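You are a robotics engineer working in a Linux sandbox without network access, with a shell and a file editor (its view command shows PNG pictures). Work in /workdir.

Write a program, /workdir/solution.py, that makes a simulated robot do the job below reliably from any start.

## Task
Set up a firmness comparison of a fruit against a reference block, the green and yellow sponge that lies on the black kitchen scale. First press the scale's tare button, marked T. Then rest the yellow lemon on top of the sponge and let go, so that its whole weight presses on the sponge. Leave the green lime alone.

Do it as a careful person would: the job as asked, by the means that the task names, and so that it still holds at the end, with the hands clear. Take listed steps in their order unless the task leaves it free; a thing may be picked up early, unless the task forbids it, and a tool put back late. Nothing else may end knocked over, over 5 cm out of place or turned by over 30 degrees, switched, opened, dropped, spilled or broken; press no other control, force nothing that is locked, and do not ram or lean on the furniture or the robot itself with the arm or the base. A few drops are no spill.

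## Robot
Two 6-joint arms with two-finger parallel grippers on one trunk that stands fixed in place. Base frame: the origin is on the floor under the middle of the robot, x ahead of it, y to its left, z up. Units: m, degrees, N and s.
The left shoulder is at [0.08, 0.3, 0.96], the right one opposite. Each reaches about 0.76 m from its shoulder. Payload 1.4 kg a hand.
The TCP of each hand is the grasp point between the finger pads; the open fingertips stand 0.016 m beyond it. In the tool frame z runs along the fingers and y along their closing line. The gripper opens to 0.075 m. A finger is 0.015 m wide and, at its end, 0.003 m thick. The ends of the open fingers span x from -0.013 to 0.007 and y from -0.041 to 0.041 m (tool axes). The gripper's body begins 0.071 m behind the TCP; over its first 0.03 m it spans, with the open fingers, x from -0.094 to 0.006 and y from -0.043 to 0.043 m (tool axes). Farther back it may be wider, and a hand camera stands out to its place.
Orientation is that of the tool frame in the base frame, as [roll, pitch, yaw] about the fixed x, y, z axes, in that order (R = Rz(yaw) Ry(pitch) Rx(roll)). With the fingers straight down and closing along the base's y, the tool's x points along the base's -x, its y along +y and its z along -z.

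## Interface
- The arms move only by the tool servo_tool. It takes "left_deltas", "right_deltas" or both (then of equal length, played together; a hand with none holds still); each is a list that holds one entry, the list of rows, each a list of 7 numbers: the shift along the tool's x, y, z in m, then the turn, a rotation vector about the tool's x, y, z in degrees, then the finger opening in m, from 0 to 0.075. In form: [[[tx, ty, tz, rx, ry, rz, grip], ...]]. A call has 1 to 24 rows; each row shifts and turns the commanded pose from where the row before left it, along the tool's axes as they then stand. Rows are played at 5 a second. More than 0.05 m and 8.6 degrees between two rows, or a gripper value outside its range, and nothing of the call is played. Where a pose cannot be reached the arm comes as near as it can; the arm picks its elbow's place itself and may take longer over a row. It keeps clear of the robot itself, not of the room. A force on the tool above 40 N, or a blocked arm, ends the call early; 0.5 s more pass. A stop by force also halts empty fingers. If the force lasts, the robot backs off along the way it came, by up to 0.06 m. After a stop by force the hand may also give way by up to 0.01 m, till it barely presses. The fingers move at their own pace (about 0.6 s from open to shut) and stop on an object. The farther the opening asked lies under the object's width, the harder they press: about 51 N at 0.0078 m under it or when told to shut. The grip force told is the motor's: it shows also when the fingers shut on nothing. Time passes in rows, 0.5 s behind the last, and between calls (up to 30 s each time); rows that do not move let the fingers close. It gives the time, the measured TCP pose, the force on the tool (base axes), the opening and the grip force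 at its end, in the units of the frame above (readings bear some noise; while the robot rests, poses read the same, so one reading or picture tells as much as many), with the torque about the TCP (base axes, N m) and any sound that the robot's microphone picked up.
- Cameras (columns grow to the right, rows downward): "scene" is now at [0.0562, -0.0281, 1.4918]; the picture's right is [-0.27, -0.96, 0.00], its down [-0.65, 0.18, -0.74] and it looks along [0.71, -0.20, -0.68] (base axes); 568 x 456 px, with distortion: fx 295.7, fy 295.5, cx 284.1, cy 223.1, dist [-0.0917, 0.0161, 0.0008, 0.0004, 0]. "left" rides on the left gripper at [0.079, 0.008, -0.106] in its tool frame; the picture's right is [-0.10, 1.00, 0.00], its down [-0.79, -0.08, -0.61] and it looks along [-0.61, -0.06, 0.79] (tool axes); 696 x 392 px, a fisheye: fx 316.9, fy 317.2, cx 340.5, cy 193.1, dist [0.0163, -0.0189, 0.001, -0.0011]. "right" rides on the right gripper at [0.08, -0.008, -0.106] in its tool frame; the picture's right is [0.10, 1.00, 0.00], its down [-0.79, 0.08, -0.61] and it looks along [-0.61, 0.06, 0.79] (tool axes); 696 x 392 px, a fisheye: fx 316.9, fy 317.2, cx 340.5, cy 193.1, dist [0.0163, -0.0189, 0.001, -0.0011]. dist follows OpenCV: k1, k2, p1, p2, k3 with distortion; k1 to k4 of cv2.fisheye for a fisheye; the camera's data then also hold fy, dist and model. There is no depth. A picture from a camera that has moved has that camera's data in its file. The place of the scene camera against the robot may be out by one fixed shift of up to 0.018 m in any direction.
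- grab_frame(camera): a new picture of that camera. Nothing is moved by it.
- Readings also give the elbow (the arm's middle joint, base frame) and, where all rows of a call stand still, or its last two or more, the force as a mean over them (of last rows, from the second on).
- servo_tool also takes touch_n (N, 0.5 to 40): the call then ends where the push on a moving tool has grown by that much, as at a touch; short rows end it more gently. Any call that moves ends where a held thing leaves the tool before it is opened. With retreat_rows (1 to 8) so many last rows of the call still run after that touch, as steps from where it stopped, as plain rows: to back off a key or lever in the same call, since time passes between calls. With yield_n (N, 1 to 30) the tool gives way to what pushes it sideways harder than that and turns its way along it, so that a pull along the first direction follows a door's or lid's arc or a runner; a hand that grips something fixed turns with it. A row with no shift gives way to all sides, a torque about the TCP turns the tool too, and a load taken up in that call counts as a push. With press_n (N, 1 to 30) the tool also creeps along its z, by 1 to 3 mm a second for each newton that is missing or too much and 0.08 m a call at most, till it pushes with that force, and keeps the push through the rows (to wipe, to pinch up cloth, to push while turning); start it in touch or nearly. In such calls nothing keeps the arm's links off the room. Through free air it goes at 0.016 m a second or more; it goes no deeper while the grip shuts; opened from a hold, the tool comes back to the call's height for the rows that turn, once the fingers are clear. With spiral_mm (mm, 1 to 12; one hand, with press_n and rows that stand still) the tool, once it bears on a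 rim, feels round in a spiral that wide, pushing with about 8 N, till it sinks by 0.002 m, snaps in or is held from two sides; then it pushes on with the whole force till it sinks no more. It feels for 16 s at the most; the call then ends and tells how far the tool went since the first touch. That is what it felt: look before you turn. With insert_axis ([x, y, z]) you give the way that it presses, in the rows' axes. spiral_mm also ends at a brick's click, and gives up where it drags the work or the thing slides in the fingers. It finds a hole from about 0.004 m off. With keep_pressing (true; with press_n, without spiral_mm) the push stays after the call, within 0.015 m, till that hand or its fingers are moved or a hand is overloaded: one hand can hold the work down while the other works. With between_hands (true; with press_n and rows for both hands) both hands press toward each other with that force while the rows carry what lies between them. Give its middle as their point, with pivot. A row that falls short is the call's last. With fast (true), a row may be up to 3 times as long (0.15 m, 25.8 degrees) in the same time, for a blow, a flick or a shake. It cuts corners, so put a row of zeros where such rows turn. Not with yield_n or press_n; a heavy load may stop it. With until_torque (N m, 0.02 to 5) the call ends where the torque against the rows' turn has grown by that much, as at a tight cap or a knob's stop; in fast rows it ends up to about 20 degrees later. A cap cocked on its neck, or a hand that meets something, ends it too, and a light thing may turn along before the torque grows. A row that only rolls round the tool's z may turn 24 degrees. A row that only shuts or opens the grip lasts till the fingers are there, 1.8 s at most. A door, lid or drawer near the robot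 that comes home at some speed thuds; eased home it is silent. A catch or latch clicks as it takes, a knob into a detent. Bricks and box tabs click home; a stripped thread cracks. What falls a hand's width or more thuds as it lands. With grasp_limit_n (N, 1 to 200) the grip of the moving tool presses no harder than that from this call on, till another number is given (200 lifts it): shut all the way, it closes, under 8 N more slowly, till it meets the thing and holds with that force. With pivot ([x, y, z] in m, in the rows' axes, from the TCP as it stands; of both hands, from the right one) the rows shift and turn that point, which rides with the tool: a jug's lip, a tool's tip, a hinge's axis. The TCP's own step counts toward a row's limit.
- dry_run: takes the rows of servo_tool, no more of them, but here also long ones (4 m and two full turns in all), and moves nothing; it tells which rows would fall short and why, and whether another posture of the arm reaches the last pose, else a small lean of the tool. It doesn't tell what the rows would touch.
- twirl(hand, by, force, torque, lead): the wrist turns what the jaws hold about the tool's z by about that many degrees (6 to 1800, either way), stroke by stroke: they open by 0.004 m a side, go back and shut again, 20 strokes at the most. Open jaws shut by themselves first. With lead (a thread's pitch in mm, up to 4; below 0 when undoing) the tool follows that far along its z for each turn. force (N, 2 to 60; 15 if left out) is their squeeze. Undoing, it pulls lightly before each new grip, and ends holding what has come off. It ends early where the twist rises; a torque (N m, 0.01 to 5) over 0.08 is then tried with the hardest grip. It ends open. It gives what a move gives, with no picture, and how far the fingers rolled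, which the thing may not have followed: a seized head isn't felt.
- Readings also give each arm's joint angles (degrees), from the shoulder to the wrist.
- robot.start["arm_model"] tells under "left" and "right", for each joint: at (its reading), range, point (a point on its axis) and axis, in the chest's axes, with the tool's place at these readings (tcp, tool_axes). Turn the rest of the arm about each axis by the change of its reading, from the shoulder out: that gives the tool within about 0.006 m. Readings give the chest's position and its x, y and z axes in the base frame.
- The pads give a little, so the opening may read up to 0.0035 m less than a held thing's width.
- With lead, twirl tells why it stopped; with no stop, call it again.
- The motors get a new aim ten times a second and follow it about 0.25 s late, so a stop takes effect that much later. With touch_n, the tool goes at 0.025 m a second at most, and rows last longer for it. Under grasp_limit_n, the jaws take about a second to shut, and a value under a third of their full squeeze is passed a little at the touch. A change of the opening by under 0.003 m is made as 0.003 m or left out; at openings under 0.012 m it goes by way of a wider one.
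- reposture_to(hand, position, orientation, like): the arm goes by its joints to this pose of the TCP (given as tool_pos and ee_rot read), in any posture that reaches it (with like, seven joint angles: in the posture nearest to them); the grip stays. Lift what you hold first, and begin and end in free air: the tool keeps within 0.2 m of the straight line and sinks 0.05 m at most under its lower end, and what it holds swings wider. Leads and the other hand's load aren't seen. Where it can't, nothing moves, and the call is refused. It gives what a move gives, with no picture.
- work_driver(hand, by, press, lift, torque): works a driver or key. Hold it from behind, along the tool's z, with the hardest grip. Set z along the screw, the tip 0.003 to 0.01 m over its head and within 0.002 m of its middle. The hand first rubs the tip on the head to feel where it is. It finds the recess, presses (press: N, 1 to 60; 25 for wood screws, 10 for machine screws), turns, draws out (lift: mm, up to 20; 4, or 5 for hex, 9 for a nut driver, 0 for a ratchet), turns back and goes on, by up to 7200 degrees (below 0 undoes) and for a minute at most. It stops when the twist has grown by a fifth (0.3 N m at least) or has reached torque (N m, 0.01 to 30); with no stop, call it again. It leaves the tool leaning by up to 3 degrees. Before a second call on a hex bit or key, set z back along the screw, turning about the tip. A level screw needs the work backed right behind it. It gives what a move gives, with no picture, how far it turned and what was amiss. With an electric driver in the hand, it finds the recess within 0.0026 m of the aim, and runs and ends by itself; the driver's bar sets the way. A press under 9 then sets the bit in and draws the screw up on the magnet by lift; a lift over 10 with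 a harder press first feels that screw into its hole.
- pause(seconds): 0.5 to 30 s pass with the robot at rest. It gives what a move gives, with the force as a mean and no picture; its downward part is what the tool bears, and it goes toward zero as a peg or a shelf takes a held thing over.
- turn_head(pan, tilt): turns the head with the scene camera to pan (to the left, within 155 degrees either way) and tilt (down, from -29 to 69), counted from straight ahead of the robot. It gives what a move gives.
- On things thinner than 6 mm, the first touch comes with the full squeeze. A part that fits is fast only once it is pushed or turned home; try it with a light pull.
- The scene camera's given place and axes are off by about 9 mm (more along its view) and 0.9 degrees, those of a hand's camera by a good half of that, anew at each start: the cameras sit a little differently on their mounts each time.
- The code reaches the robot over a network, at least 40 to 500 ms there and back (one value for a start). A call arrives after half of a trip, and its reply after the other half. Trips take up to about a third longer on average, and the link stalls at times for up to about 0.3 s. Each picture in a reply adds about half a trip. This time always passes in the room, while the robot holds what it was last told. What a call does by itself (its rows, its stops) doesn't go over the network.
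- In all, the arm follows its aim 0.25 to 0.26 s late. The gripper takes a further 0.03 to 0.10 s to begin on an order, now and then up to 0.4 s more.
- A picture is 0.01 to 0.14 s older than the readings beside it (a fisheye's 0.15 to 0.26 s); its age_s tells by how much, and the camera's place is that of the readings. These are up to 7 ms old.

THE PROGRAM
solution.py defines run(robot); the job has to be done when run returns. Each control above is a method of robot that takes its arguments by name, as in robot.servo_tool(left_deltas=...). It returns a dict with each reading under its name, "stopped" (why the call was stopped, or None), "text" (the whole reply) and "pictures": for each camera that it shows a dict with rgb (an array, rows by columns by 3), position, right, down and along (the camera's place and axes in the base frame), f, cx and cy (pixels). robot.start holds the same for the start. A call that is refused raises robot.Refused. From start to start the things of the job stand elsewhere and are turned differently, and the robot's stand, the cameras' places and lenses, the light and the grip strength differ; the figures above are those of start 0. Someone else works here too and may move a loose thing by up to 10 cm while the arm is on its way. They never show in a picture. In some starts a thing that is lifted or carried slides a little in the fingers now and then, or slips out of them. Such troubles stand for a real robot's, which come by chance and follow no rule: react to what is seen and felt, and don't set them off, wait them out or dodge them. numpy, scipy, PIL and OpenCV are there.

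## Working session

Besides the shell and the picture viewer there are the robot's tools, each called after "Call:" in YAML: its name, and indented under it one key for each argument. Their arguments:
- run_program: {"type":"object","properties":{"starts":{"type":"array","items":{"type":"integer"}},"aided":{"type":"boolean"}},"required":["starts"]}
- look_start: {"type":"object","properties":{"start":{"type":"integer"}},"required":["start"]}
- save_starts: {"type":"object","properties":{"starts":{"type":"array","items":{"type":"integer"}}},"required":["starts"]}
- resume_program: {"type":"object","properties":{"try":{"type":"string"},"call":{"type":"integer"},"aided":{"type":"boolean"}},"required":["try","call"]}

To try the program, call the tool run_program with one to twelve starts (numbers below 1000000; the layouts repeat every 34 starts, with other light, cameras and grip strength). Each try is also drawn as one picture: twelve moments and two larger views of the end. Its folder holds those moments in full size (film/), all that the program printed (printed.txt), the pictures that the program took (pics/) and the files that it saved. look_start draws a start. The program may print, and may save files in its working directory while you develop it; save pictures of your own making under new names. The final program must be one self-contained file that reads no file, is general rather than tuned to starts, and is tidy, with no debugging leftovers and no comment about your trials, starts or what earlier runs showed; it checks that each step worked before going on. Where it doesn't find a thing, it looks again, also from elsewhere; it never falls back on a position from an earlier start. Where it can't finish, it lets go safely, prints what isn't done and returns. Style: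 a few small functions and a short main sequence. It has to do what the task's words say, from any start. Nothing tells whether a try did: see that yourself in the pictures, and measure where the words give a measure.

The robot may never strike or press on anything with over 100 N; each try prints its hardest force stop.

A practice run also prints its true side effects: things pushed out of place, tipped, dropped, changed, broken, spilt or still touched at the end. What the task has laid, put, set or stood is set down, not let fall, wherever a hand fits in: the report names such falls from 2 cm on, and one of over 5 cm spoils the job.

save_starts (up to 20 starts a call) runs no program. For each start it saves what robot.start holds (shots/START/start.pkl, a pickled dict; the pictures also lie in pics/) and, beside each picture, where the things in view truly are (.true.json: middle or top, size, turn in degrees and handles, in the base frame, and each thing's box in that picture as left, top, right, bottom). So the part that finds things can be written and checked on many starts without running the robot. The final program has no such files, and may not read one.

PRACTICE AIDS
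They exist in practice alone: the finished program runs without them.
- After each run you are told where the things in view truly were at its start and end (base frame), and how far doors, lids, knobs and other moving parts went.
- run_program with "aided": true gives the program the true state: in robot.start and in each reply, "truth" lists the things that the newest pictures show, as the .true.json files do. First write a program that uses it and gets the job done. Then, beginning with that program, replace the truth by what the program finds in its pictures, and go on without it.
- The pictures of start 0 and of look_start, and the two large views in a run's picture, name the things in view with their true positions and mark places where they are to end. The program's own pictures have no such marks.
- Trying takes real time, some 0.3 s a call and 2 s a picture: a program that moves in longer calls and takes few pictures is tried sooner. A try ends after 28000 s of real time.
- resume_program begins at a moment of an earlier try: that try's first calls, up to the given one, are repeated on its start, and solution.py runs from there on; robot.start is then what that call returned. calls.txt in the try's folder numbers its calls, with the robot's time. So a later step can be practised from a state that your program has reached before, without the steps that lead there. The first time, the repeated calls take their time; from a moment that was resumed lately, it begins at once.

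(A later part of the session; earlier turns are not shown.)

```bash
cd /workdir && cat dev/sol.py
```

```text
"""Tare the kitchen scale, then rest the lemon on the sponge that lies on it."""
from collections import namedtuple

import cv2
import numpy as np
from scipy import ndimage
from scipy.optimize import least_squares
from scipy.spatial import ConvexHull
from scipy.spatial.transform import Rotation

Pose = namedtuple("Pose", "pos rot")
UP = np.array([0.0, 0.0, 1.0])


class Trouble(Exception):
    """A step did not work; the job goes on from a fresh look."""


def turn(axes, *angles):
    angles = np.stack(np.broadcast_arrays(*angles), axis=-1)
    matrices = Rotation.from_euler(axes, angles.reshape(-1, len(axes))).as_matrix()
    return matrices.reshape(angles.shape[:-1] + (3, 3))


def placed(points, pose):
    return pose.pos + points @ pose.rot.T


def yaw_of(pose):
    return np.arctan2(pose.rot[1, 0], pose.rot[0, 0])


# Shapes of the things, in m. The scale's origin is the middle of its display, the sponge's the middle of its top.

def slab(half_x, half_y, corner, heights, middle_x=0.0):
    arc = np.linspace(0, np.pi / 2, 5)
    return np.array([[middle_x + sx * (half_x - corner + corner * np.cos(a)), sy * (half_y - corner + corner * np.sin(a)), z]
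                     for sx in (-1, 1) for sy in (-1, 1) for a in arc for z in heights])


def spindle(half_length, radius, tip):
    along, around = np.mgrid[0:np.pi:17j, 0:2 * np.pi:29j].reshape(2, -1)
    ring = radius * np.sin(along)
    return np.vstack([np.c_[half_length * np.cos(along), ring * np.cos(around), ring * np.sin(around)], [tip, 0, 0]])


WORKTOP, SCALE_TOP, SPONGE_TOP, RADIUS = 0.910, 0.928, 0.959, 0.0286
LEMON = spindle(0.0383, RADIUS, 0.046)
DISPLAY = slab(0.012, 0.0302, 0.0, [0.0005])
PLATE = slab(0.110, 0.085, 0.02, [-0.007, -0.001], middle_x=0.087)
BUTTON = np.array([0.001, -0.055, 0.003])
SCOURER = slab(0.030, 0.046, 0.003, [-0.006, 0.0])
FOAM = slab(0.030, 0.046, 0.0, [-0.030, -0.006])


# Seeing

ZOOM = 2
LYING = np.array([0.1, 0.25, 0.003, 0.03, 0.03, 0.5])
NEARBY = np.array([0.02, 0.02, 0.02, 0.07, 0.07, 0.2])


class View:
    """A white-balanced picture with its camera, whose place is corrected by offset."""

    def __init__(self, picture, offset):
        self.eye = picture["position"] + offset
        self.axes = Rotation.from_matrix(np.c_[picture["right"], picture["down"], picture["along"]]).as_matrix()
        self.lens = cv2.fisheye if picture["model"] == "fisheye" else cv2
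        self.focal, self.dist = picture["f"], np.array(picture["dist"], float)
        self.matrix = np.array([[ZOOM * picture["f"], 0, ZOOM * (picture["cx"] + 0.5) - 0.5],
                                [0, ZOOM * picture["fy"], ZOOM * (picture["cy"] + 0.5) - 0.5], [0, 0, 1]])
        rgb = cv2.resize(picture["rgb"].astype(np.float32), None, fx=ZOOM, fy=ZOOM, interpolation=cv2.INTER_CUBIC)
        rgb = cv2.GaussianBlur(rgb, (0, 0), 1.0).clip(1)
        sample = rgb[::7, ::7].reshape(-1, 3)
        level = np.percentile(sample[:, 1], 90)
        plain = sample[(sample.max(axis=1) < 250) & (sample.min(axis=1) > 0.45 * level)]
        red, green, blue = cv2.split(rgb / np.float32(level * np.median(plain / plain[:, 1:2], axis=0)))
        red = np.where(rgb[..., 0] > 250, np.maximum(red, green), red)
        self.grey = (red + green + blue) / 3
        self.hue = green / red
        self.tint = tint = np.minimum(red, green) - blue
        greenness = cv2.GaussianBlur(green - 1.04 * np.maximum(red, blue), (0, 0), 1.2)
        self.yellow = (tint > 0.28 * red) & (tint > 0.055) & (self.hue > 0.7) & (tint > 0.4 * grown(tint, 3))
        self.vivid = grown(ndimage.minimum_filter(self.yellow & (tint > 0.51 * red), 7), 9)
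        self.green = (greenness > 0.008) & (greenness > 0.3 * grown(greenness, 4)) & ~self.yellow

    def rays(self, pixels):
        flat = self.lens.undistortPoints(np.array(pixels, float).reshape(-1, 1, 2).copy(), self.matrix, self.dist)[:, 0]
        rays = np.c_[flat, np.ones(len(flat))] @ self.axes.T
        return rays / np.linalg.norm(rays, axis=1, keepdims=True)

    def pixels(self, points):
        local = ((points - self.eye) @ self.axes).reshape(-1, 1, 3).copy()
        pixels = self.lens.projectPoints(local, np.zeros(3), np.zeros(3), self.matrix, self.dist)[0]
        return pixels.reshape(points.shape[:-1] + (2,))

    def sample(self, image, points, order=0):
        return ndimage.map_coordinates(image, np.moveaxis(self.pixels(points)[..., ::-1], -1, 0), order=order)

    def outline(self, patch, where=True):
        """Rays through a patch's outline, without what the picture's rim cuts off."""
        contours = cv2.findContours(patch.astype(np.uint8), cv2.RETR_EXTERNAL, cv2.CHAIN_APPROX_NONE)[0]
        pixels = max(contours, key=len, default=np.empty((0, 1, 2), int))[:, 0]
        inner = np.pad((patch & where)[4:-4, 4:-4], 4)
        pixels = pixels[inner[pixels[:, 1], pixels[:, 0]]]
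        return self.rays(pixels[::len(pixels) // 100 + 1]) if len(pixels) else np.empty((0, 3))


def grown(image, by):
    return ndimage.maximum_filter(image, 2 * by + 1)


def patches(mask, most=25):
    labels = ndimage.label(mask)[0]
    sizes = np.bincount(labels.ravel())[1:]
    return [labels == index + 1 for index in np.argsort(-sizes)[:most] if sizes[index] > 120]


def hull(patch):
    corners = cv2.convexHull(cv2.findNonZero(patch.astype(np.uint8)))
    return cv2.fillConvexPoly(np.zeros(patch.shape, np.uint8), corners, 1) > 0


def adjoining(patch, mask):
    """The patches of a mask that touch the given patch."""
    labels = ndimage.label(mask)[0]
    return mask & np.isin(labels, labels[grown(patch, 4)])


def outside(view, rays, points):
    """How many pixels each ray lies outside the silhouette of a convex body."""
    sights = points - view.eye
    frame = np.linalg.svd(sights.mean(axis=0)[None])[2].T
    frame[:, 0] *= np.sign(sights.mean(axis=0) @ frame[:, 0])
    body, probes = (v[:, 1:] / v[:, :1].clip(1e-3) for v in (sights @ frame, rays @ frame))
    edges = ConvexHull(body, qhull_options="QJ").equations
    return (probes @ edges[:, :2].T + edges[:, 2]).max(axis=1) * view.focal


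def fit(view, parts, guess, spread):
    """Move a thing until the silhouettes of its parts (outline rays, convex body) match the outlines.

    spread tells how far its place and turn may be from the guess. Returns a score from 0 to 1 and the pose."""
    ray, middle = parts[0][0].mean(axis=0), guess.rot @ parts[0][1].mean(axis=0)
    weighted = ray / spread[:3] ** 2
    origin = view.eye + ray * (weighted @ (guess.pos + middle - view.eye)) / (weighted @ ray) - middle

    def posed(x):
        return Pose(origin + x[:3], Rotation.from_rotvec(x[3:]).as_matrix() @ guess.rot)

    def misfit(x):
        return np.concatenate([outside(view, rays, placed(body, posed(x))) for rays, body in parts])

    x, prior = np.zeros(6), np.diag(3 / spread)
    for tolerance in np.geomspace(15, 0.7, 14):
        error, *nudged = (misfit(x + step) for step in 1e-4 * np.eye(7, 6, -1))
        slope, weight = (nudged - error).T / 1e-4, 1 / np.hypot(1, error / tolerance)
        x -= np.linalg.lstsq(np.vstack([slope * weight[:, None], prior]), np.r_[error * weight, prior @ x], rcond=None)[0]
    plausible = np.abs(np.r_[posed(x).pos - guess.pos, x[3:]] / spread).max() < 3
    return plausible * np.mean(1 / (1 + (misfit(x) / 1.5) ** 2)), posed(x)


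def best_fit(view, candidates, guess, spread, turns, least):
    """The pose that fits one of the candidates best, tried from several turns; None if its score is too low."""
    fits = [fit(view, parts, Pose(guess.pos, turn("Z", angle) @ guess.rot), spread)
            for parts in candidates if min(len(rays) for rays, _ in parts) > 20 for angle in turns]
    score, pose = max(fits, key=lambda found: found[0], default=(0, None))
    return pose if score > least else None


def find_scale(view, guess, spread):
    """The scale shows as a light display within a dark plate; from nearby the display alone places it."""
    candidates = []
    for dark in view.grey < 0.35, view.grey < 0.47, view.grey < 0.58:
        for display in patches(~dark & (view.tint < 0.22 * view.grey), 12):
            if np.median(view.hue[display]) > 1.02:
                candidates.append([(view.outline(hull(display)), DISPLAY)])
                if spread is LYING:
                    candidates[-1].append((view.outline(adjoining(display, dark)), PLATE))
    if spread is LYING:
        return best_fit(view, candidates, guess, spread, np.arange(4) * np.pi / 2, 0.6)
    return best_fit(view, candidates, guess, spread, [0], 0.85)


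def find_sponge(view, guess, spread):
    """The sponge shows as a pale yellow band, brighter than its mirror image, that borders on its green scourer."""
    candidates = []
    for pale in patches(adjoining(view.green, view.yellow & ~view.vivid & (view.hue < 1.1)), 6):
        band = pale & (view.tint > 0.5 * np.percentile(view.tint[pale], 90))
        clear = ~grown(view.yellow & ~pale, 6)
        for top in patches(adjoining(band, view.green), 1):
            candidates.append([(view.outline(hull(top), clear), SCOURER), (view.outline(band, clear & ~grown(top, 4)), FOAM)])
    return best_fit(view, candidates, guess, spread, np.arange(4 if spread is LYING else 1) * np.pi / 4, 0.42)


def find_lemon(view, guess, spread):
    """The lemon is a vivid yellow: less green than a lime and less red than an orange."""
    candidates = [[(view.outline(patch, view.vivid), LEMON)] for patch in patches(view.yellow, 12)
                  if 0.76 < np.median(view.hue[patch]) < 1.03]
    return best_fit(view, candidates, guess, spread, np.arange(8) * np.pi / 4, 0.48)


def shows_zero(view, scale):
    """Whether the display's first figure is a 0, the only one with a hole over most of its height."""
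    x, y = np.mgrid[0.0105:-0.0105:42j, 0.028:-0.028:112j]
    face = view.sample(view.grey, placed(np.stack([x, y, 0 * x + 0.0005], axis=-1), scale), order=1)
    ink = face < np.mean(np.percentile(face, [3, 70]))
    figures = sorted(patches(ink), key=lambda figure: np.nonzero(figure)[1].min())
    if len(figures) != 2:
        return False
    hole = ndimage.binary_fill_holes(figures[0]) & ~figures[0]
    return hole.any(axis=1).sum() > 0.52 * figures[0].any(axis=1).sum()


# The arms

OPEN = 0.075
UPPER_ARM, FOREARM, FOREARM_BEND, WRIST_LINK = 0.264, 0.2522, 0.2402, 0.074
SHOULDER = np.array([0.06, 0.3, 0.96])
WRIST = np.array([-0.044, 0.0, -0.1663])
FORWARD = np.array([[0.0, 0, 1], [0, 1, 0], [-1, 0, 0]])
LOWEST, HIGHEST = np.radians([[-80, -88, 2, -88, -88, -118], [80, 118, 175, 88, 88, 118]])
PARKED = np.radians([-45, -20, 85, 72, 0, 0])
RAISE = np.radians([0, -20, 0, 0, 0, 0])
SHUT_TIP = np.array([0.003, 0.0, 0.016])
OPEN_TIPS = np.array([[0.006, 0.039, 0.016], [0.006, -0.039, 0.016]])


def hand_rot(heading, lean):
    """Fingers that lean from straight down toward the heading and close along a level line."""
    return turn("ZY", heading, np.pi / 2 - lean) @ FORWARD


def joints_for(side, pos, rot):
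    """The joints (swing, shoulder, elbow, wrist pitch, yaw, roll) for tool poses, and the reach to spare in m."""
    x, y, z = np.moveaxis(pos + rot @ WRIST - SHOULDER * [1, side, 1], -1, 0)
    swing = np.arctan2(y, x)
    local = turn("Z", -swing) @ rot @ FORWARD.T
    pitch = np.arctan2(-local[..., 2, 0], local[..., 0, 0])
    yaw = np.arcsin(np.clip(local[..., 1, 0], -1, 1))
    roll = np.arctan2(-local[..., 1, 2], local[..., 1, 1])
    out, up = np.hypot(x, y) - 0.02 - WRIST_LINK * np.cos(pitch), z + WRIST_LINK * np.sin(pitch)
    span = np.hypot(out, up)
    bend = np.arccos(np.clip((span ** 2 - UPPER_ARM ** 2 - FOREARM ** 2) / (2 * UPPER_ARM * FOREARM), -1, 1))
    shoulder = np.arctan2(out, up) - np.arctan2(FOREARM * np.sin(bend), UPPER_ARM + FOREARM * np.cos(bend))
    elbow = bend + FOREARM_BEND
    joints = np.stack([-side * swing, shoulder, elbow, pitch - shoulder - elbow + np.pi / 2, yaw, roll], axis=-1)
    play = np.minimum(joints - LOWEST, HIGHEST - joints).min(axis=-1)
    return joints, np.minimum(UPPER_ARM + FOREARM - 0.002 - span, 0.2 * play)


def pose_at(side, joints):
    swing, shoulder, elbow, wrist, yaw, roll = joints
    slopes = np.array([shoulder, shoulder + elbow - FOREARM_BEND, shoulder + elbow + wrist])
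    links = np.array([UPPER_ARM, FOREARM, WRIST_LINK])
    plane = turn("Z", -side * swing)
    rot = plane @ turn("YZX", slopes[2] - np.pi / 2, yaw, roll) @ FORWARD
    centre = plane @ [0.02 + links @ np.sin(slopes), 0, links @ np.cos(slopes)]
    return Pose(SHOULDER * [1, side, 1] + centre - rot @ WRIST, rot)


class Arm:
    """One arm: aim is the pose it was last told, pose the one it reads."""

    def __init__(self, robot, name, side):
        self.robot, self.name, self.side = robot, name, side
        self.grip, self.lens_shift, self.parked = OPEN, None, False
        self.note(robot.start)
        self.aim = self.pose

    def note(self, reply):
        rot = Rotation.from_euler("xyz", reply[self.name + "_ee_rot"], degrees=True).as_matrix()
        self.pose, self.width = Pose(np.array(reply[self.name + "_tool_pos"]), rot), reply[self.name + "_width"]
        self.heard = str(reply.get("heard"))

    def play(self, rows, **options):
        for first in range(0, len(rows), 24):
            reply = self.robot.servo_tool(**{self.name + "_deltas": [rows[first:first + 24]]}, **options)
            self.note(reply)
            if reply["stopped"] or np.linalg.norm(self.pose.pos - self.aim.pos) > 0.04 and first + 24 >= len(rows):
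                self.aim = self.pose
                raise Trouble(f"the {self.name} arm stopped short: {reply['stopped']}")

    def follow(self, poses, step):
        if min(joints_for(self.side, *pose)[1] for pose in poses) < -0.001:
            raise Trouble(f"the {self.name} arm cannot reach far enough")
        rows = []
        for pos, rot in poses:
            shift, spin = pos - self.aim.pos, Rotation.from_matrix(self.aim.rot.T @ rot).as_rotvec()
            count = int(max(np.linalg.norm(shift), np.linalg.norm(spin) / 3) / step) + 1
            for done in np.arange(count) / count:
                axes = self.aim.rot @ Rotation.from_rotvec(spin * done).as_matrix()
                rows.append([*(shift @ axes / count).tolist(), *(np.degrees(spin) / count).tolist(), self.grip])
            self.aim = Pose(pos, rot)
        self.parked = False
        self.play(rows)

    def shift(self, by, step=0.01):
        self.follow([Pose(self.aim.pos + by, self.aim.rot)], step)

    def bring(self, point, goal):
        """Bring a point of the tool frame to the goal, making up for what the soft joints trail."""
        for _ in range(3):
            error = goal - placed(point, self.pose)
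            if np.linalg.norm(error) > 0.002:
                self.shift(error)

    def swing(self, *goals):
        poses, joints = [], np.clip(joints_for(self.side, *self.aim)[0], LOWEST, HIGHEST)
        for goal in np.clip(goals, LOWEST, HIGHEST):
            count = int(np.abs(goal - joints).max() / 0.07) + 2
< truncated lines 314-353 >
...e = self.robot.grab_frame(camera=self.name)["pictures"][self.name]
        return View(picture, np.zeros(3) if self.lens_shift is None else self.pose.rot @ self.lens_shift)


def lens_shift(views, tool):
    """How far a hand camera sits off its told place (tool axes), judged by where it shows the open fingertips."""
    view, grey, seen = views[-1], np.max([view.grey for view in views], axis=0), []
    for column, row in view.pixels(placed(OPEN_TIPS, tool)).astype(int):
        window = grey[row - 70:row + 90, column - 80:column + 80]
        labels = ndimage.label(window < (np.percentile(window[-30:], 10) + np.median(window[:30])) / 2)[0]
        rows, columns = np.nonzero(labels == np.bincount(labels[-1], labels[-1] > 0).argmax())
        seen.append([column - 80 + columns[rows <= rows.min() + 5].mean(), row - 70 + rows.min()])
    rays, eye = view.rays(seen) @ tool.rot, (view.eye - tool.pos) @ tool.rot
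    solution = least_squares(lambda shift: np.cross(OPEN_TIPS - eye - shift, rays).ravel(), np.zeros(3))
    return solution.x if np.abs(solution.fun).max() < 0.002 and np.linalg.norm(solution.x) < 0.02 else np.zeros(3)


# The worktop and the choice of hand poses

HEADINGS, LEANS = np.radians(np.arange(-110, 111, 10)), np.radians(np.arange(-10, 63, 4))
CELL, CORNER = 0.01, np.array([0.25, -0.65, WORKTOP])
STAND_OFF, LIFT = 0.09, 0.075
BALLS = np.array([  # round hand and forearm: x, y, z in the tool frame, radius, share of the way on to the shoulder
    [-0.003, 0.039, 0.008, 0.005, 0], [-0.003, -0.039, 0.008, 0.005, 0], [-0.012, 0.040, -0.025, 0.016, 0],
    [-0.012, -0.040, -0.025, 0.016, 0], [-0.040, 0.035, -0.075, 0.045, 0], [-0.040, -0.035, -0.075, 0.045, 0],
    [-0.044, 0.0, -0.120, 0.060, 0], [-0.044, 0.0, -0.190, 0.060, 0], [0.040, 0.0, -0.130, 0.020, 0],
    [0.088, 0.0, -0.118, 0.026, 0], [*WRIST, 0.045, 0.18], [*WRIST, 0.040, 0.34]])


def over(points, pose, body, rim=0.0):
    """Whether points lie over a thing's footprint, grown by rim."""
    local = ((points - pose.pos) @ pose.rot)[..., :2]
    return ((local > body.min(axis=0)[:2] - rim) & (local < body.max(axis=0)[:2] + rim)).all(axis=-1)


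class Scene:
    """Where scale, sponge and lemon lie, and how much room the other things leave."""

    def __init__(self, view, scale, sponge, lemon):
        self.scale, self.sponge, self.lemon = scale, sponge, lemon
        cells = CORNER + CELL * np.moveaxis(np.indices((66, 131, 28)), 0, -1)
        edges = ndimage.gaussian_gradient_magnitude(np.log(view.grey + 0.05), 2) > 0.010
        smooth = ndimage.label(~ndimage.maximum_filter(edges, 7))[0]
        beside = view.sample(smooth, cells[..., 0, :][over(cells[..., 0, :], scale, PLATE, 0.06)])
        bare = ndimage.maximum_filter(smooth == np.bincount(beside, beside > 0).argmax(), 7).astype(np.uint8)
        for body in placed(PLATE, scale), placed(SCOURER, sponge), placed(LEMON, lemon):
            outline = cv2.convexHull(view.pixels(np.vstack([body, body * [1, 1, 0] + WORKTOP * UP])).astype(np.int32))
            cv2.polylines(cv2.fillConvexPoly(bare, outline, 1), [outline], True, 1, 20)
        hidden = view.sample(bare, cells) == 0
        worktop = ndimage.binary_closing(np.pad(~hidden[..., 0], 15), np.ones((1, 31)))[15:-15, 15:-15]
        worktop = ndimage.binary_erosion(np.logical_or.accumulate(worktop), iterations=2)
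        solid = np.logical_and.accumulate(hidden, axis=2) & (worktop & hidden[..., :3].all(axis=2))[..., None]
        for pose, body in (scale, PLATE), (sponge, SCOURER):
            solid |= over(cells, pose, body, -CELL / 2) & (cells[..., 2] < pose.pos[2] + CELL / 2)
        free = ndimage.distance_transform_edt(worktop & ~solid[..., 1]) * CELL > 0.065
        self.spots = cells[::3, ::4, 0][free[::3, ::4]] + RADIUS * UP
        solid[..., 0] = True
        self.room = ndimage.distance_transform_edt(~solid) * CELL

    def costs(self, side, points):
        """How awkward it is to work at each point with each heading and lean: for lack of reach or of room."""
        rot = hand_rot(HEADINGS[:, None], LEANS)
        cost = np.zeros((len(points),) + rot.shape[:2])
        for way in np.zeros(3), -STAND_OFF * rot[..., 2], LIFT * UP:
            pos = points[:, None, None] + way + 0 * rot[..., 2]
            spare = joints_for(side, pos, rot)[1]
            balls = pos[..., None, :] + BALLS[:, :3] @ rot.swapaxes(-1, -2)
            balls += BALLS[:, 4:] * (SHOULDER * [1, side, 1] - balls)
            gap = ndimage.map_coordinates(self.room, np.moveaxis(balls - CORNER, -1, 0) / CELL, order=1, mode="nearest") - BALLS[:, 3]
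            crowding = (np.clip(1 - gap / (0.008 + 0.6 * BALLS[:, 3]), 0, None) ** 2).sum(axis=-1)
            cost = np.maximum(cost, 4 * crowding + 4 * np.clip(1 - spare / 0.03, 0, None) ** 2 + 100 * (spare < 0.004))
        return cost


def plan_press(scene, arms):
    """The arm and the hand's turn for pressing the tare button."""
    button = placed(BUTTON, scene.scale) + 0.025 * UP
    facing = HEADINGS[:, None] - yaw_of(scene.scale)
    cost = np.stack([scene.costs(arm.side, button[None])[0] for arm in arms])
    cost += (np.sin(facing / 2) / 0.4) ** 2 + ((LEANS - 0.45) / 0.3) ** 2
    arm, heading, lean = np.unravel_index(cost.argmin(), cost.shape)
    if cost.min() > 30:
        raise Trouble("the tare button is out of reach")
    return arms[arm], hand_rot(HEADINGS[heading], LEANS[lean])


def skew_cost(angle):
    """The cost of taking the lemon with its long axis turned by angle from the hand's heading."""
    return (np.sin(angle) / 0.45) ** 2 + 100 * (np.abs(np.sin(angle)) > 0.66)


def plan_move(scene, arms):
    """The arm, its turn at the lemon, where to put the lemon (None for the sponge) and its turn there.

    Where no hand can take the lemon and bring it to the sponge as well, it first goes to a better spot."""
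    spots = scene.spots[np.linalg.norm(scene.spots - scene.sponge.pos, axis=1) < 0.3]
    sites = np.vstack([scene.lemon.pos, scene.sponge.pos + RADIUS * UP, spots])
    cost = np.stack([scene.costs(arm.side, sites) for arm in arms])
    tipping = ((LEANS[:, None] - LEANS) / 0.2) ** 2
    to_sponge = (cost[:, 1].min(axis=1)[:, None] + tipping).min(axis=2)
    regrasp = (cost[:, 2:] + to_sponge[:, None, None]).min(axis=(0, 3))
    onward = (regrasp[:, None] + skew_cost(HEADINGS[:, None] - HEADINGS)).min(axis=2)
    onward += 3 + 3 * np.linalg.norm(spots - scene.lemon.pos, axis=1)[:, None]
    take = cost[:, 0] + skew_cost(HEADINGS - yaw_of(scene.lemon))[:, None] + 0.2 * HEADINGS[:, None] ** 2
    put = cost[:, 1:] + np.vstack([0 * HEADINGS, onward])[..., None] + 0.2 * HEADINGS[:, None] ** 2
    total = take.min(axis=1)[:, :, None] + tipping + put.min(axis=(1, 2))[:, None]
    if total.min() > 50:
        raise Trouble("there is no way to bring the lemon to the sponge")
    arm, take_lean, put_lean = np.unravel_index(total.argmin(), total.shape)
    site, put_heading = np.unravel_index(put[arm, ..., put_lean].argmin(), put.shape[1:3])
    return (arms[arm], hand_rot(HEADINGS[take[arm, :, take_lean].argmin()], LEANS[take_lean]),
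            spots[site - 1] if site else None, hand_rot(HEADINGS[put_heading], LEANS[put_lean]))


# The steps

SQUEEZE, CLEARANCE = 14, 0.045
MIDDLE = np.array([0.62, 0.0, 0.0])


def holding(arm):
    return arm.grip == 0 and arm.width > 1.4 * RADIUS


def let_go(arm):
    """Set the lemon down on what lies below, open slowly and draw back."""
    arm.touch_down()
    arm.set_grip(*np.minimum(arm.width + np.array([0.003, 0.003, 0.006, 0.006, 0.01, 0.014, OPEN]), OPEN))
    arm.shift(-STAND_OFF * arm.aim.rot[:, 2])


def clear_hands(arms):
    for arm in arms:
        if holding(arm):
            let_go(arm)
        arm.park()
        if arm.grip < OPEN:
            arm.set_grip(OPEN)


def outlooks(robot, arms, offset):
    """Views of the worktop: from the head, turned to and fro, and then from each hand."""
    for pan, tilt in (0, 50), (20, 44), (-20, 44):
        robot.turn_head(pan=pan, tilt=tilt)
        yield View(robot.grab_frame(camera="scene")["pictures"]["scene"], offset)
    for arm in arms:
        arm.enter(Pose(np.array([0.44, 0.18 * arm.side, 1.22]), hand_rot(-0.6 * arm.side, 0.1)))
        view = arm.look()
        arm.park()
        yield view


def lying(view, find, level):
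    return find(view, Pose(MIDDLE + level * UP, np.eye(3)), LYING)


def locate_lemon(view, scale, sponge):
    """The lemon, be it on the sponge, on the scale or on the worktop."""
    for support, body in (sponge, SCOURER), (scale, PLATE):
        lemon = lying(view, find_lemon, support.pos[2] + RADIUS)
        if lemon and over(lemon.pos, support, body, -0.005):
            return lemon
    return lying(view, find_lemon, WORKTOP + RADIUS)


def survey(robot, arms, offset):
    """Take the hands out of the way and look until scale, sponge and lemon are found."""
    clear_hands(arms)
    first = scale = sponge = None
    for view in outlooks(robot, arms, offset):
        first = first or view
        scale = scale or lying(view, find_scale, SCALE_TOP)
        sponge = sponge or lying(view, find_sponge, SPONGE_TOP)
        lemon = scale and sponge and locate_lemon(view, scale, sponge)
        if lemon:
            return Scene(first, scale, sponge, lemon)
    raise Trouble("the scale, the sponge or the lemon is nowhere to be seen")


def track(view, find, known):
    """Where a hand camera now shows a thing that should be about where it was."""
    seen = find(view, known, NEARBY)
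    if seen is None or np.linalg.norm((seen.pos - known.pos)[:2]) > 0.05:
        raise Trouble(f"the {find.__name__.removeprefix('find_')} is not where it was")
    return seen


def press_tare(scene, arms):
    """Press T with the shut fingertips until it clicks, and see that the display reads 0. Returns the scale's pose."""
    arm, rot = plan_press(scene, arms)
    scale, away = scene.scale, -rot[:, 2] + 0.3 * rot[:, 0]
    arm.enter(Pose(placed(BUTTON, scale) + 0.095 * away - rot @ SHUT_TIP, rot))
    arm.set_grip(0.0, grasp_limit_n=SQUEEZE)
    for height in 0.025, 0.008:
        scale = track(arm.look(), find_scale, scale)
        arm.bring(SHUT_TIP, placed(BUTTON, scale) + height * UP)
    scale = track(arm.look(), find_scale, scale)
    arm.shift(placed(BUTTON, scale) - placed(SHUT_TIP, arm.pose), step=0.003)
    for _ in range(8):
        clicked = "click" in arm.heard
        arm.shift(-0.004 * UP, step=0.002)
        if clicked:
            break
    arm.shift((arm.pose.pos - arm.aim.pos)[2] * UP + 0.04 * UP + 0.03 * away)
    view = arm.look()
    scale = track(view, find_scale, scale)
    if not shows_zero(view, scale):
        raise Trouble("the display does not read 0")
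    return scale


def in_hand(arm, lemon):
    return Pose((lemon.pos - arm.pose.pos) @ arm.pose.rot, arm.pose.rot.T @ lemon.rot)


def in_room(arm, held):
    return Pose(placed(held.pos, arm.pose), arm.pose.rot @ held.rot)


def grasp(arm, lemon, rot):
    """Close in on the lemon by sight and take it. Returns its pose in the tool frame."""
    arm.enter(Pose(lemon.pos - STAND_OFF * rot[:, 2], rot))
    lemon = track(arm.look(), find_lemon, lemon)
    if abs(lemon.rot[:, 0] @ rot[:, 1]) > 0.8:
        raise Trouble("the lemon lies across the fingers")
    for back in 0.055, 0.025, 0.0:
        arm.bring(np.zeros(3), lemon.pos - back * rot[:, 2])
        lemon = track(arm.look(), find_lemon, lemon)
    if np.linalg.norm(in_hand(arm, lemon).pos) > 0.012:
        raise Trouble("the lemon is not between the fingers")
    arm.set_grip(0.0, 0.0, 0.0, grasp_limit_n=SQUEEZE)
    if not holding(arm):
        raise Trouble("the fingers missed the lemon")
    return in_hand(arm, lemon)


def carry(arm, goal, height):
    """Lift the hand to the height, and bring it level until it stands over the goal pose."""
    way = np.linspace(*([*pos[:2], height, np.arctan2(-rot[0, 1], rot[1, 1]), np.arcsin(-rot[2, 0])]
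                        for pos, rot in (arm.aim, goal)), 8)
    arm.follow([Pose(point[:3], hand_rot(*point[3:])) for point in way], step=0.012)
    if not holding(arm):
        raise Trouble("the lemon slipped out")


def lower_at(arm, goal, height):
    carry(arm, goal, height)
    arm.bring(np.zeros(3), goal.pos + 0.012 * UP)


def lower_onto_sponge(arm, held, sponge, rot, height):
    """Come down along the fingers by sight, until the lemon hangs just over the middle of the sponge."""
    slant = rot[:, 2] / rot[2, 2]
    carry(arm, Pose(sponge.pos + CLEARANCE * slant, rot), height)
    for gap in 0.015, 0.004:
        view = arm.look()
        held, sponge = in_hand(arm, track(view, find_lemon, in_room(arm, held))), track(view, find_sponge, sponge)
        arm.bring(held.pos, placed(RADIUS * UP, sponge) + gap * slant)


def move_lemon(scene, arms):
    """Move the lemon onto the sponge, or to a better spot first; if that fails, put it back."""
    arm, take, spot, put = plan_move(scene, arms)
    held = grasp(arm, scene.lemon, take)
    source = Pose(arm.pose.pos, take)
    height = source.pos[2] - scene.lemon.pos[2] + scene.sponge.pos[2] + RADIUS + CLEARANCE
    try:
        if spot is None:
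            lower_onto_sponge(arm, held, scene.sponge, put, height)
        else:
            lower_at(arm, Pose(source.pos + spot - scene.lemon.pos, put), height)
    except Trouble:
        if holding(arm):
            lower_at(arm, source, height)
        raise
    let_go(arm)


def tare(robot, arms):
    """Tare the scale. Returns how far off the head camera sees things, judged by where the hand met the scale."""
    before = survey(robot, arms, np.zeros(3))
    scale = press_tare(before, arms)
    after = survey(robot, arms, np.zeros(3))
    return min(((scale.pos - scene.scale.pos) * [1, 1, 0] for scene in (before, after)), key=np.linalg.norm)


def rest_lemon(robot, arms, offset):
    """Move the lemon until it is seen lying well on the sponge with the hands clear."""
    for _ in range(4):
        scene = survey(robot, arms, offset)
        if scene.lemon.pos[2] > scene.sponge.pos[2] + RADIUS / 2 and over(scene.lemon.pos, scene.sponge, SCOURER, -0.012):
            return scene
        move_lemon(scene, arms)
    raise Trouble("the lemon does not stay on the sponge")


def persist(step, *arguments):
    for _ in range(6):
        try:
            return step(*arguments)
        except Trouble as trouble:
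            print(f"Looking afresh: {trouble}.")
    return None


def run(robot):
    arms = [Arm(robot, "left", 1), Arm(robot, "right", -1)]
    offset = persist(tare, robot, arms)
    if offset is None:
        print("Not done: the scale is not tared, and the lemon is not on the sponge.")
    elif persist(rest_lemon, robot, arms, offset) is None:
        print("Not done: the scale is tared, but the lemon was not seen resting on the sponge.")
    else:
        print("Done: the scale is tared and the lemon rests on the sponge.")
    persist(clear_hands, arms)
```

```bash
cd /workdir && ls; ls dev; cat dev/log_wrap.py; cat dev/lib.py; cat dev/cache.py
```

```text
dev
pics
runs
shots
solution.py
start0
cache.py
exp1.py
exp2.py
exp3.py
feas.py
geo.py
kin.py
lib.py
log_wrap.py
m0.png
m1.png
m2.png
m3.png
mont.py
see.py
sol.py
sol_v1.py
summ.py
t1.py
t10.py
t11.py
t12.py
t13.py
t14.py
t15.py
t16.py
t17.py
t2.py
t20.py
t21.py
t22.py
t23.py
t24.py
t25.py
t26.py
t27.py
t28.py
t29.py
t3.py
t30.py
t4.py
t5.py
t6.py
t7.py
t8.py
t9.py
z.png
z2.png


# ---- development only ----
_run = run
def run(robot):
    import pickle, traceback
    log = [('start', {}, robot.start)]
    out = open('trace.txt', 'w')
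    def say(*a): print(len(log) - 1, *a, file=out)
    mm = lambda v: (np.asarray(v) * 1000).round(1)
    class Tap:
        start = robot.start
        Refused = robot.Refused
        def __getattr__(self, name):
            def call(**k):
                r = getattr(robot, name)(**k)
                log.append((name, k, r))
                if r.get('stopped'): print('   [stopped]', len(log) - 1, r.get('t'), r['stopped']); say('STOPPED', r['stopped'])
                extra = [l for l in r['text'].split('\n') if not l.startswith(('t:', 'left', 'right', 'chest', 'head', 'taken', 'stopped'))]
                if extra: say('   [text]', r.get('t'), extra)
                return r
            return call
    np.set_printoptions(precision=4, suppress=True, linewidth=200)
    G = globals()
    def hl(R): return round(np.degrees(np.arctan2(-R[0, 1], R[1, 1]))), round(np.degrees(np.arcsin(-R[2, 0])))
    def show(x):
        if isinstance(x, Pose): return f"{mm(x.pos)} {Rotation.from_matrix(x.rot).as_euler('xyz', degrees=True).round(0)}"
        if isinstance(x, Arm): return x.name
        if isinstance(x, tuple): return ' '.join(map(show, x))
        if isinstance(x, np.ndarray): return str(hl(x) if x.shape == (3, 3) else mm(x))
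        return str(x)
    scores = []
    def wrap(name):
        f = G[name]
        def g(*a, **k):
            scores.clear(); r = f(*a, **k); say(name, show(r), '%.2f' % max(scores) if scores else ''); return r
        g.__name__ = name; G[name] = g
    _fit = G['fit']
    def fit2(*a):
        r = _fit(*a); scores.append(r[0]); return r
    G['fit'] = fit2
    for n in 'find_scale find_sponge find_lemon shows_zero plan_press plan_move lens_shift in_hand'.split():
        if n in G: wrap(n)
    _play = Arm.play
    def play(self, rows, **k):
        try: _play(self, rows, **k)
        finally:
            r = log[-1][2]
            say('  ', self.name, 't', r['t'], 'pos', mm(self.pose.pos), 'lag', mm(self.pose.pos - self.aim.pos), 'F', r[self.name + '_contact_force'], 'w', self.width, r[self.name + '_gripper_force'])
    Arm.play = play
    try:
        _run(Tap())
    except Exception:
        traceback.print_exc(file=out); raise
    finally:
        out.close(); pickle.dump(log, open('log.pkl', 'wb'))
import sys;sys.path.insert(0,'/workdir/dev')
import sol
from sol import *
import pickle,glob
np.set_printoptions(precision=3,suppress=True,linewidth=200)
def load(run): return pickle.load(open(glob.glob(f'/workdir/runs/{run}/log.pkl')[0],'rb'))
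def pic(L,i): return list(L[i][2]['pictures'].values())[0]
def big(P): return cv2.resize(P['rgb'][:,:,::-1],None,fx=2,fy=2,interpolation=cv2.INTER_CUBIC)
def edges(v,im):
    im[v.yellow^ndimage.binary_erosion(v.yellow,iterations=2)]=(255,0,0);im[v.green^ndimage.binary_erosion(v.green,iterations=2)]=(255,0,255);return im
def draw(im,v,pts,col=(0,0,255)):
    cv2.polylines(im,[cv2.convexHull((v.pixels(pts)*8).astype(np.int32))],True,col,1,cv2.LINE_AA,3)
def grid(ims,cols,sc=1,out='/workdir/dev/z.png'):
    while len(ims)%cols: ims.append(ims[0]*0)
    cv2.imwrite(out,cv2.resize(np.vstack([np.hstack(ims[i:i+cols]) for i in range(0,len(ims),cols)]),None,fx=sc,fy=sc,interpolation=cv2.INTER_AREA))
# index of (run, log index, finder, guess, result) from the traces
from lib import *
import re
def items(pattern):
    out=[]
    for d in sorted(glob.glob('/workdir/runs/'+pattern)):
        try: tr=open(d+'/trace.txt').read().split('\n')
        except: continue
        for l in tr:
            m=re.match(r'(\d+) (find_\w+) (None|\[(.*?)\] \[(.*?)\]) (\S*)',l)
            if m:
                p=None if m[3]=='None' else Pose(np.array(m[4].split(),float)/1000,Rotation.from_euler('xyz',np.array(m[5].split(),float),degrees=True).as_matrix())
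                out.append((d.split('/')[-1],int(m[1]),m[2],p,float(m[6] or 0)))
    return out
```

```bash
cd /workdir && sed -n 305,360p dev/sol.py; cat dev/t30.py; cat dev/t29.py; cat dev/t9.py; cat dev/t14.py; cat dev/t26.py; ls runs | tr '\n' ' '; nproc
```

```text
            error = goal - placed(point, self.pose)
            if np.linalg.norm(error) > 0.002:
                self.shift(error)

    def swing(self, *goals):
        poses, joints = [], np.clip(joints_for(self.side, *self.aim)[0], LOWEST, HIGHEST)
        for goal in np.clip(goals, LOWEST, HIGHEST):
            count = int(np.abs(goal - joints).max() / 0.07) + 2
            poses += [pose_at(self.side, between) for between in np.linspace(joints, goal, count)[1:]]
            joints = goal
        self.follow(poses, 0.045)

    def set_grip(self, *openings, **options):
        self.grip = openings[-1]
        self.play([[0.0] * 6 + [float(opening)] for opening in openings], **options)

    def touch_down(self):
        """Sink until what the hand holds bears lightly on something."""
        for _ in range(5):
            before, down = self.pose.pos[2], (-UP @ self.aim.rot).tolist()
            self.note(self.robot.servo_tool(**{self.name + "_deltas": [[[0.0] * 7] * 10]}, press_n=2, insert_axis=down))
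            self.aim = Pose(self.pose.pos, self.aim.rot)
            if before - self.pose.pos[2] < 0.02:
                return

    def enter(self, pose):
        """From the parked posture to the pose, coming down on it from high above the worktop."""
        joints = joints_for(self.side, *pose)[0]
        first = self.look() if self.lens_shift is None else None
        self.swing(np.r_[joints[0], PARKED[1:]], joints + RAISE)
        if first:
            self.lens_shift = lens_shift([first, self.look()], self.pose)
        self.swing(joints)

    def park(self):
        """Rise clear of the worktop and swing aside, out of the head camera's view."""
        if self.parked:
            return
        joints = joints_for(self.side, *self.aim)[0]
        if self.aim.pos[2] < WORKTOP and self.aim.pos[0] < 0.36:
            self.follow([Pose(self.aim.pos * [1, 1, 0] + [-0.02, 0, 1.04], self.aim.rot @ turn("Y", np.radians(-10)))], 0.03)
            self.swing(PARKED)
        else:
            self.swing(joints + RAISE * (self.aim.pos[2] < 1.2), np.r_[joints[0], PARKED[1:]], PARKED)
        self.parked = True

    def look(self):
        picture = self.robot.grab_frame(camera=self.name)["pictures"][self.name]
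        return View(picture, np.zeros(3) if self.lens_shift is None else self.pose.rot @ self.lens_shift)


def lens_shift(views, tool):
    """How far a hand camera sits off its told place (tool axes), judged by where it shows the open fingertips."""
    view, grey, seen = views[-1], np.max([view.grey for view in views], axis=0), []
    for column, row in view.pixels(placed(OPEN_TIPS, tool)).astype(int):
        window = grey[row - 70:row + 90, column - 80:column + 80]
from cache import *
import time
scores=[]
_fit=sol.fit
def f(*a):
    r=_fit(*a);scores.append(r[0]);return r
sol.fit=f
I=sum((items(p) for p in (sys.argv[1:] or ['011*','006*'])),[]);ims=[]
for run in sorted({i[0] for i in I}):
    L=load(run);J=[i for i in I if i[0]==run and i[2]=='find_scale'];n=0
    ls={}
    for l in open(f'/workdir/runs/{run}/trace.txt'):
        m=re.match(r'(\d+) lens_shift \[(.*)\]',l)
        if m: ls[L[int(m[1])][1]['camera']]=np.array(m[2].split(),float)/1000
    print(run)
    for k,(r,i,fn,p,sc) in enumerate(J):
        cam=L[i][1]['camera']
        if cam=='scene': head=p or head; continue
        if cam not in ls: continue
        rot=Rotation.from_euler('xyz',L[i-1][2][cam+'_ee_rot'],degrees=True).as_matrix()
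        v=View(pic(L,i),rot@ls[cam]);scores.clear()
        s=find_scale(v,head,NEARBY)
        if s:
            m=cv2.fillConvexPoly(np.zeros(v.grey.shape,np.uint8),cv2.convexHull(v.pixels(placed(DISPLAY,s)).astype(np.int32)),1)>0
            ring=grown(m,12)&~grown(m,5)
            st=np.r_[np.percentile(v.grey[m],60),np.median(v.grey[ring]),np.median(v.hue[m]),np.percentile((v.tint/v.grey)[m],[50,95])].round(2)
        print('  ',i,'lean %.0f'%np.degrees(np.arcsin(-rot[2,0])),np.sort(scores)[::-1][:3].round(2),len(scores),s and ((placed(BUTTON,s)-placed(BUTTON,head))*1000).round(),s and Rotation.from_matrix(s.rot).as_euler('xyz',degrees=True).round(),'old %.2f'%sc,s and st,s and shows_zero(v,s))
from cache import *
scores=[]
_fit=sol.fit
def f(*a):
    r=_fit(*a);scores.append(r[0]);return r
sol.fit=f
def tr(r,n): 
    t=[t for t in r.get('truth',[]) if t['name']==n]
    return np.array(t[0]['centre']) if t else None
I=sum((items(p) for p in (sys.argv[1:] or ['011*','006*'])),[]);ims=[]
for run in sorted({i[0] for i in I}):
    L=load(run);J=[i for i in I if i[0]==run];n=0
    ls={}
    for l in open(f'/workdir/runs/{run}/trace.txt'):
        m=re.match(r'(\d+) lens_shift \[(.*)\]',l)
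        if m: ls[L[int(m[1])][1]['camera']]=np.array(m[2].split(),float)/1000
    sp=None
    for k,(r,i,fn,p,sc) in enumerate(J):
        cam=L[i][1]['camera']
        if fn!='find_sponge': continue
        if cam=='scene': head=p or head; continue
        n+=1
        if n>5: break
        R=L[i][2];rot=Rotation.from_euler('xyz',L[i-1][2][cam+'_ee_rot'],degrees=True).as_matrix()
        v=View(pic(L,i),rot@ls[cam]);scores.clear()
        s=find_sponge(v,head,NEARBY);s1=max(scores+[0]);scores.clear()
        le=find_lemon(v,J[k-1][3],NEARBY);s2=max(scores+[0])
        sp=tr(R,'sponge') if tr(R,'sponge') is not None else tr(L[0][2],'sponge')
        t=tr(R,'lemon')-sp-[0,0,.015]
        e=None if not(s and le) else ((le.pos-s.pos)@(turn('Z',-yaw_of(s)*0)@s.rot)*np.r_[np.sign(s.rot[0,0]),np.sign(s.rot[0,0]),1]-t)*1000
        print(run,i,'lean %.0f'%np.degrees(np.arcsin(-rot[2,0])),'sp %.2f le %.2f'%(s1,s2),'true',(t*1000).round(),'err',e if e is None else e.round(1),s and Rotation.from_matrix(s.rot).as_euler('xyz',degrees=True).round(),s and ((s.pos-head.pos)*1000).round())
        im=big(pic(L,i))
        if s: draw(im,v,placed(SCOURER,s));draw(im,v,placed(FOAM,s))
        if le: draw(im,v,placed(LEMON,le),(255,0,0))
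        if n in(1,2): ims.append(cv2.putText(im[:560,400:1000].copy(),f'{run[4:]} {i}',(5,25),0,.8,(0,0,255),2))
grid(ims,6,.55)
import sys;sys.path.insert(0,'dev')
import sol
from sol import *
import pickle,json,os,time
np.set_printoptions(precision=1,suppress=True,linewidth=200)
shares=[]
_fit=sol.fit
def f(*a):
    r=_fit(*a);shares.append(r[0]);return r
sol.fit=f
for s in range(34):
    if not os.path.exists(f'shots/{s}/start.pkl'): continue
    v=View(pickle.load(open(f'shots/{s}/start.pkl','rb'))['pictures']['scene'],np.zeros(3))
    T={t['name']:t for t in json.load(open(f'shots/{s}/pics/000_scene.true.json'))['things']}
    print(s,end=' ');t0=time.time()
    for fn,z,n,off in((find_scale,SCALE_TOP,'kitchen scale',-.086),(find_sponge,SPONGE_TOP,'sponge',0),(find_lemon,WORKTOP+RADIUS,'lemon',0)):
        shares.clear()
        p=fn(v,Pose(np.array([.55,0,z]),np.eye(3)),LYING)
        print(n[-5:],None if p is None else ((p.pos-np.r_[T[n]['centre'][0]+off,T[n]['centre'][1],z])*1000).round().astype(int),None if p is None else round(np.degrees(yaw_of(p))),len(shares),'%.2f'%max(shares+[0]),end=' | ')
    c=np.array(T['lemon']['corners']);d=c-np.array(T['lemon']['centre']);k=np.linalg.norm(d,axis=1).argmax()
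    print(round(np.degrees(np.arctan2(d[k,1],d[k,0]))),'%.1fs'%(time.time()-t0))
import sys;sys.path.insert(0,'dev')
import sol
from sol import *
import pickle,glob,time,types
np.set_printoptions(precision=3,suppress=True,linewidth=200)
arms=[types.SimpleNamespace(side=1,name='left'),types.SimpleNamespace(side=-1,name='right')]
def hl(R): return round(np.degrees(np.arctan2(-R[0,1],R[1,1]))),round(np.degrees(np.arcsin(R[2,0]*-1)))
def trace(fr,ev,arg):
    if fr.f_code.co_name in('plan_move','plan_press'):
        def loc(fr,ev,arg):
            if ev=='return': trace.l=dict(fr.f_locals)
            return loc
        return loc
ims=[]
for fn_ in sorted(glob.glob(sys.argv[1] if len(sys.argv)>1 else 'runs/004*/log.pkl')):
    L=pickle.load(open(fn_,'rb'))
    P=[r['pictures']['scene'] for n,k,r in L[1:] if 'scene' in r['pictures']][0]
    v=View(P,np.zeros(3));t0=time.time()
    th=[fn(v,Pose(np.array([.55,0,z]),np.eye(3)),LYING) for fn,z in((find_scale,SCALE_TOP),(find_sponge,SPONGE_TOP),(find_lemon,WORKTOP+RADIUS))]
    sc=Scene(v,*th);t1=time.time()
    sys.settrace(trace)
    a,R=plan_press(sc,arms);c0=trace.l['cost'].min()
    b,R1,spot,R2=plan_move(sc,arms);sys.settrace(None)
    print(fn_[9:-8],'press',a.name,hl(R),round(c0,1),'| lemon',th[2].pos[:2],round(np.degrees(yaw_of(th[2]))),b.name,hl(R1),spot,hl(R2),round(trace.l['total'].min(),1),len(trace.l['spots']),'%.1f %.1f'%(t1-t0,time.time()-t1))
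    h=(sc.room<.001).sum(2);im=cv2.applyColorMap((h*9).astype(np.uint8),cv2.COLORMAP_JET)
    for p in sc.spots: i=((p-CORNER)/CELL).round().astype(int);im[i[0],i[1]]=255
    i=((th[2].pos-CORNER)/CELL).round().astype(int);cv2.circle(im,(int(i[1]),int(i[0])),3,(0,255,255),-1)
    ims.append(cv2.resize(im[::-1,::-1],None,fx=4,fy=4,interpolation=cv2.INTER_NEAREST))
while len(ims)%3: ims.append(ims[0]*0)
cv2.imwrite('dev/z.png',np.vstack([np.hstack(ims[i:i+3]) for i in range(0,len(ims),3)]))
from lib import *
import re
ims=[]
for spec in sys.argv[2:]:
    run,idx=spec.split(':')
    L=load(run)
    for i in map(int,idx.split(',')):
        P=pic(L,i); v=View(P,np.zeros(3)); im=big(P)
        if sys.argv[1]=='e': edges(v,im)
        im=cv2.resize(im,(1044,588),interpolation=cv2.INTER_AREA)
        cv2.putText(im,run+' '+str(i),(10,30),0,0.8,(0,0,255),2); ims.append(im)
grid(ims,2 if len(ims)<7 else 3,0.9 if len(ims)<7 else 0.62)
003_start0 004_start0 004_start17 004_start22 004_start24 004_start26 004_start27 004_start3 004_start31 004_start33 004_start5 004_start7 004_start9 005_start17 005_start33 006_start33 006_start9 007_start9 008_start9 009_start33 010_start9 011_start0 011_start17 011_start2 011_start22 011_start24 011_start25 011_start26 011_start27 011_start3 011_start32 011_start5 011_start7 2
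```

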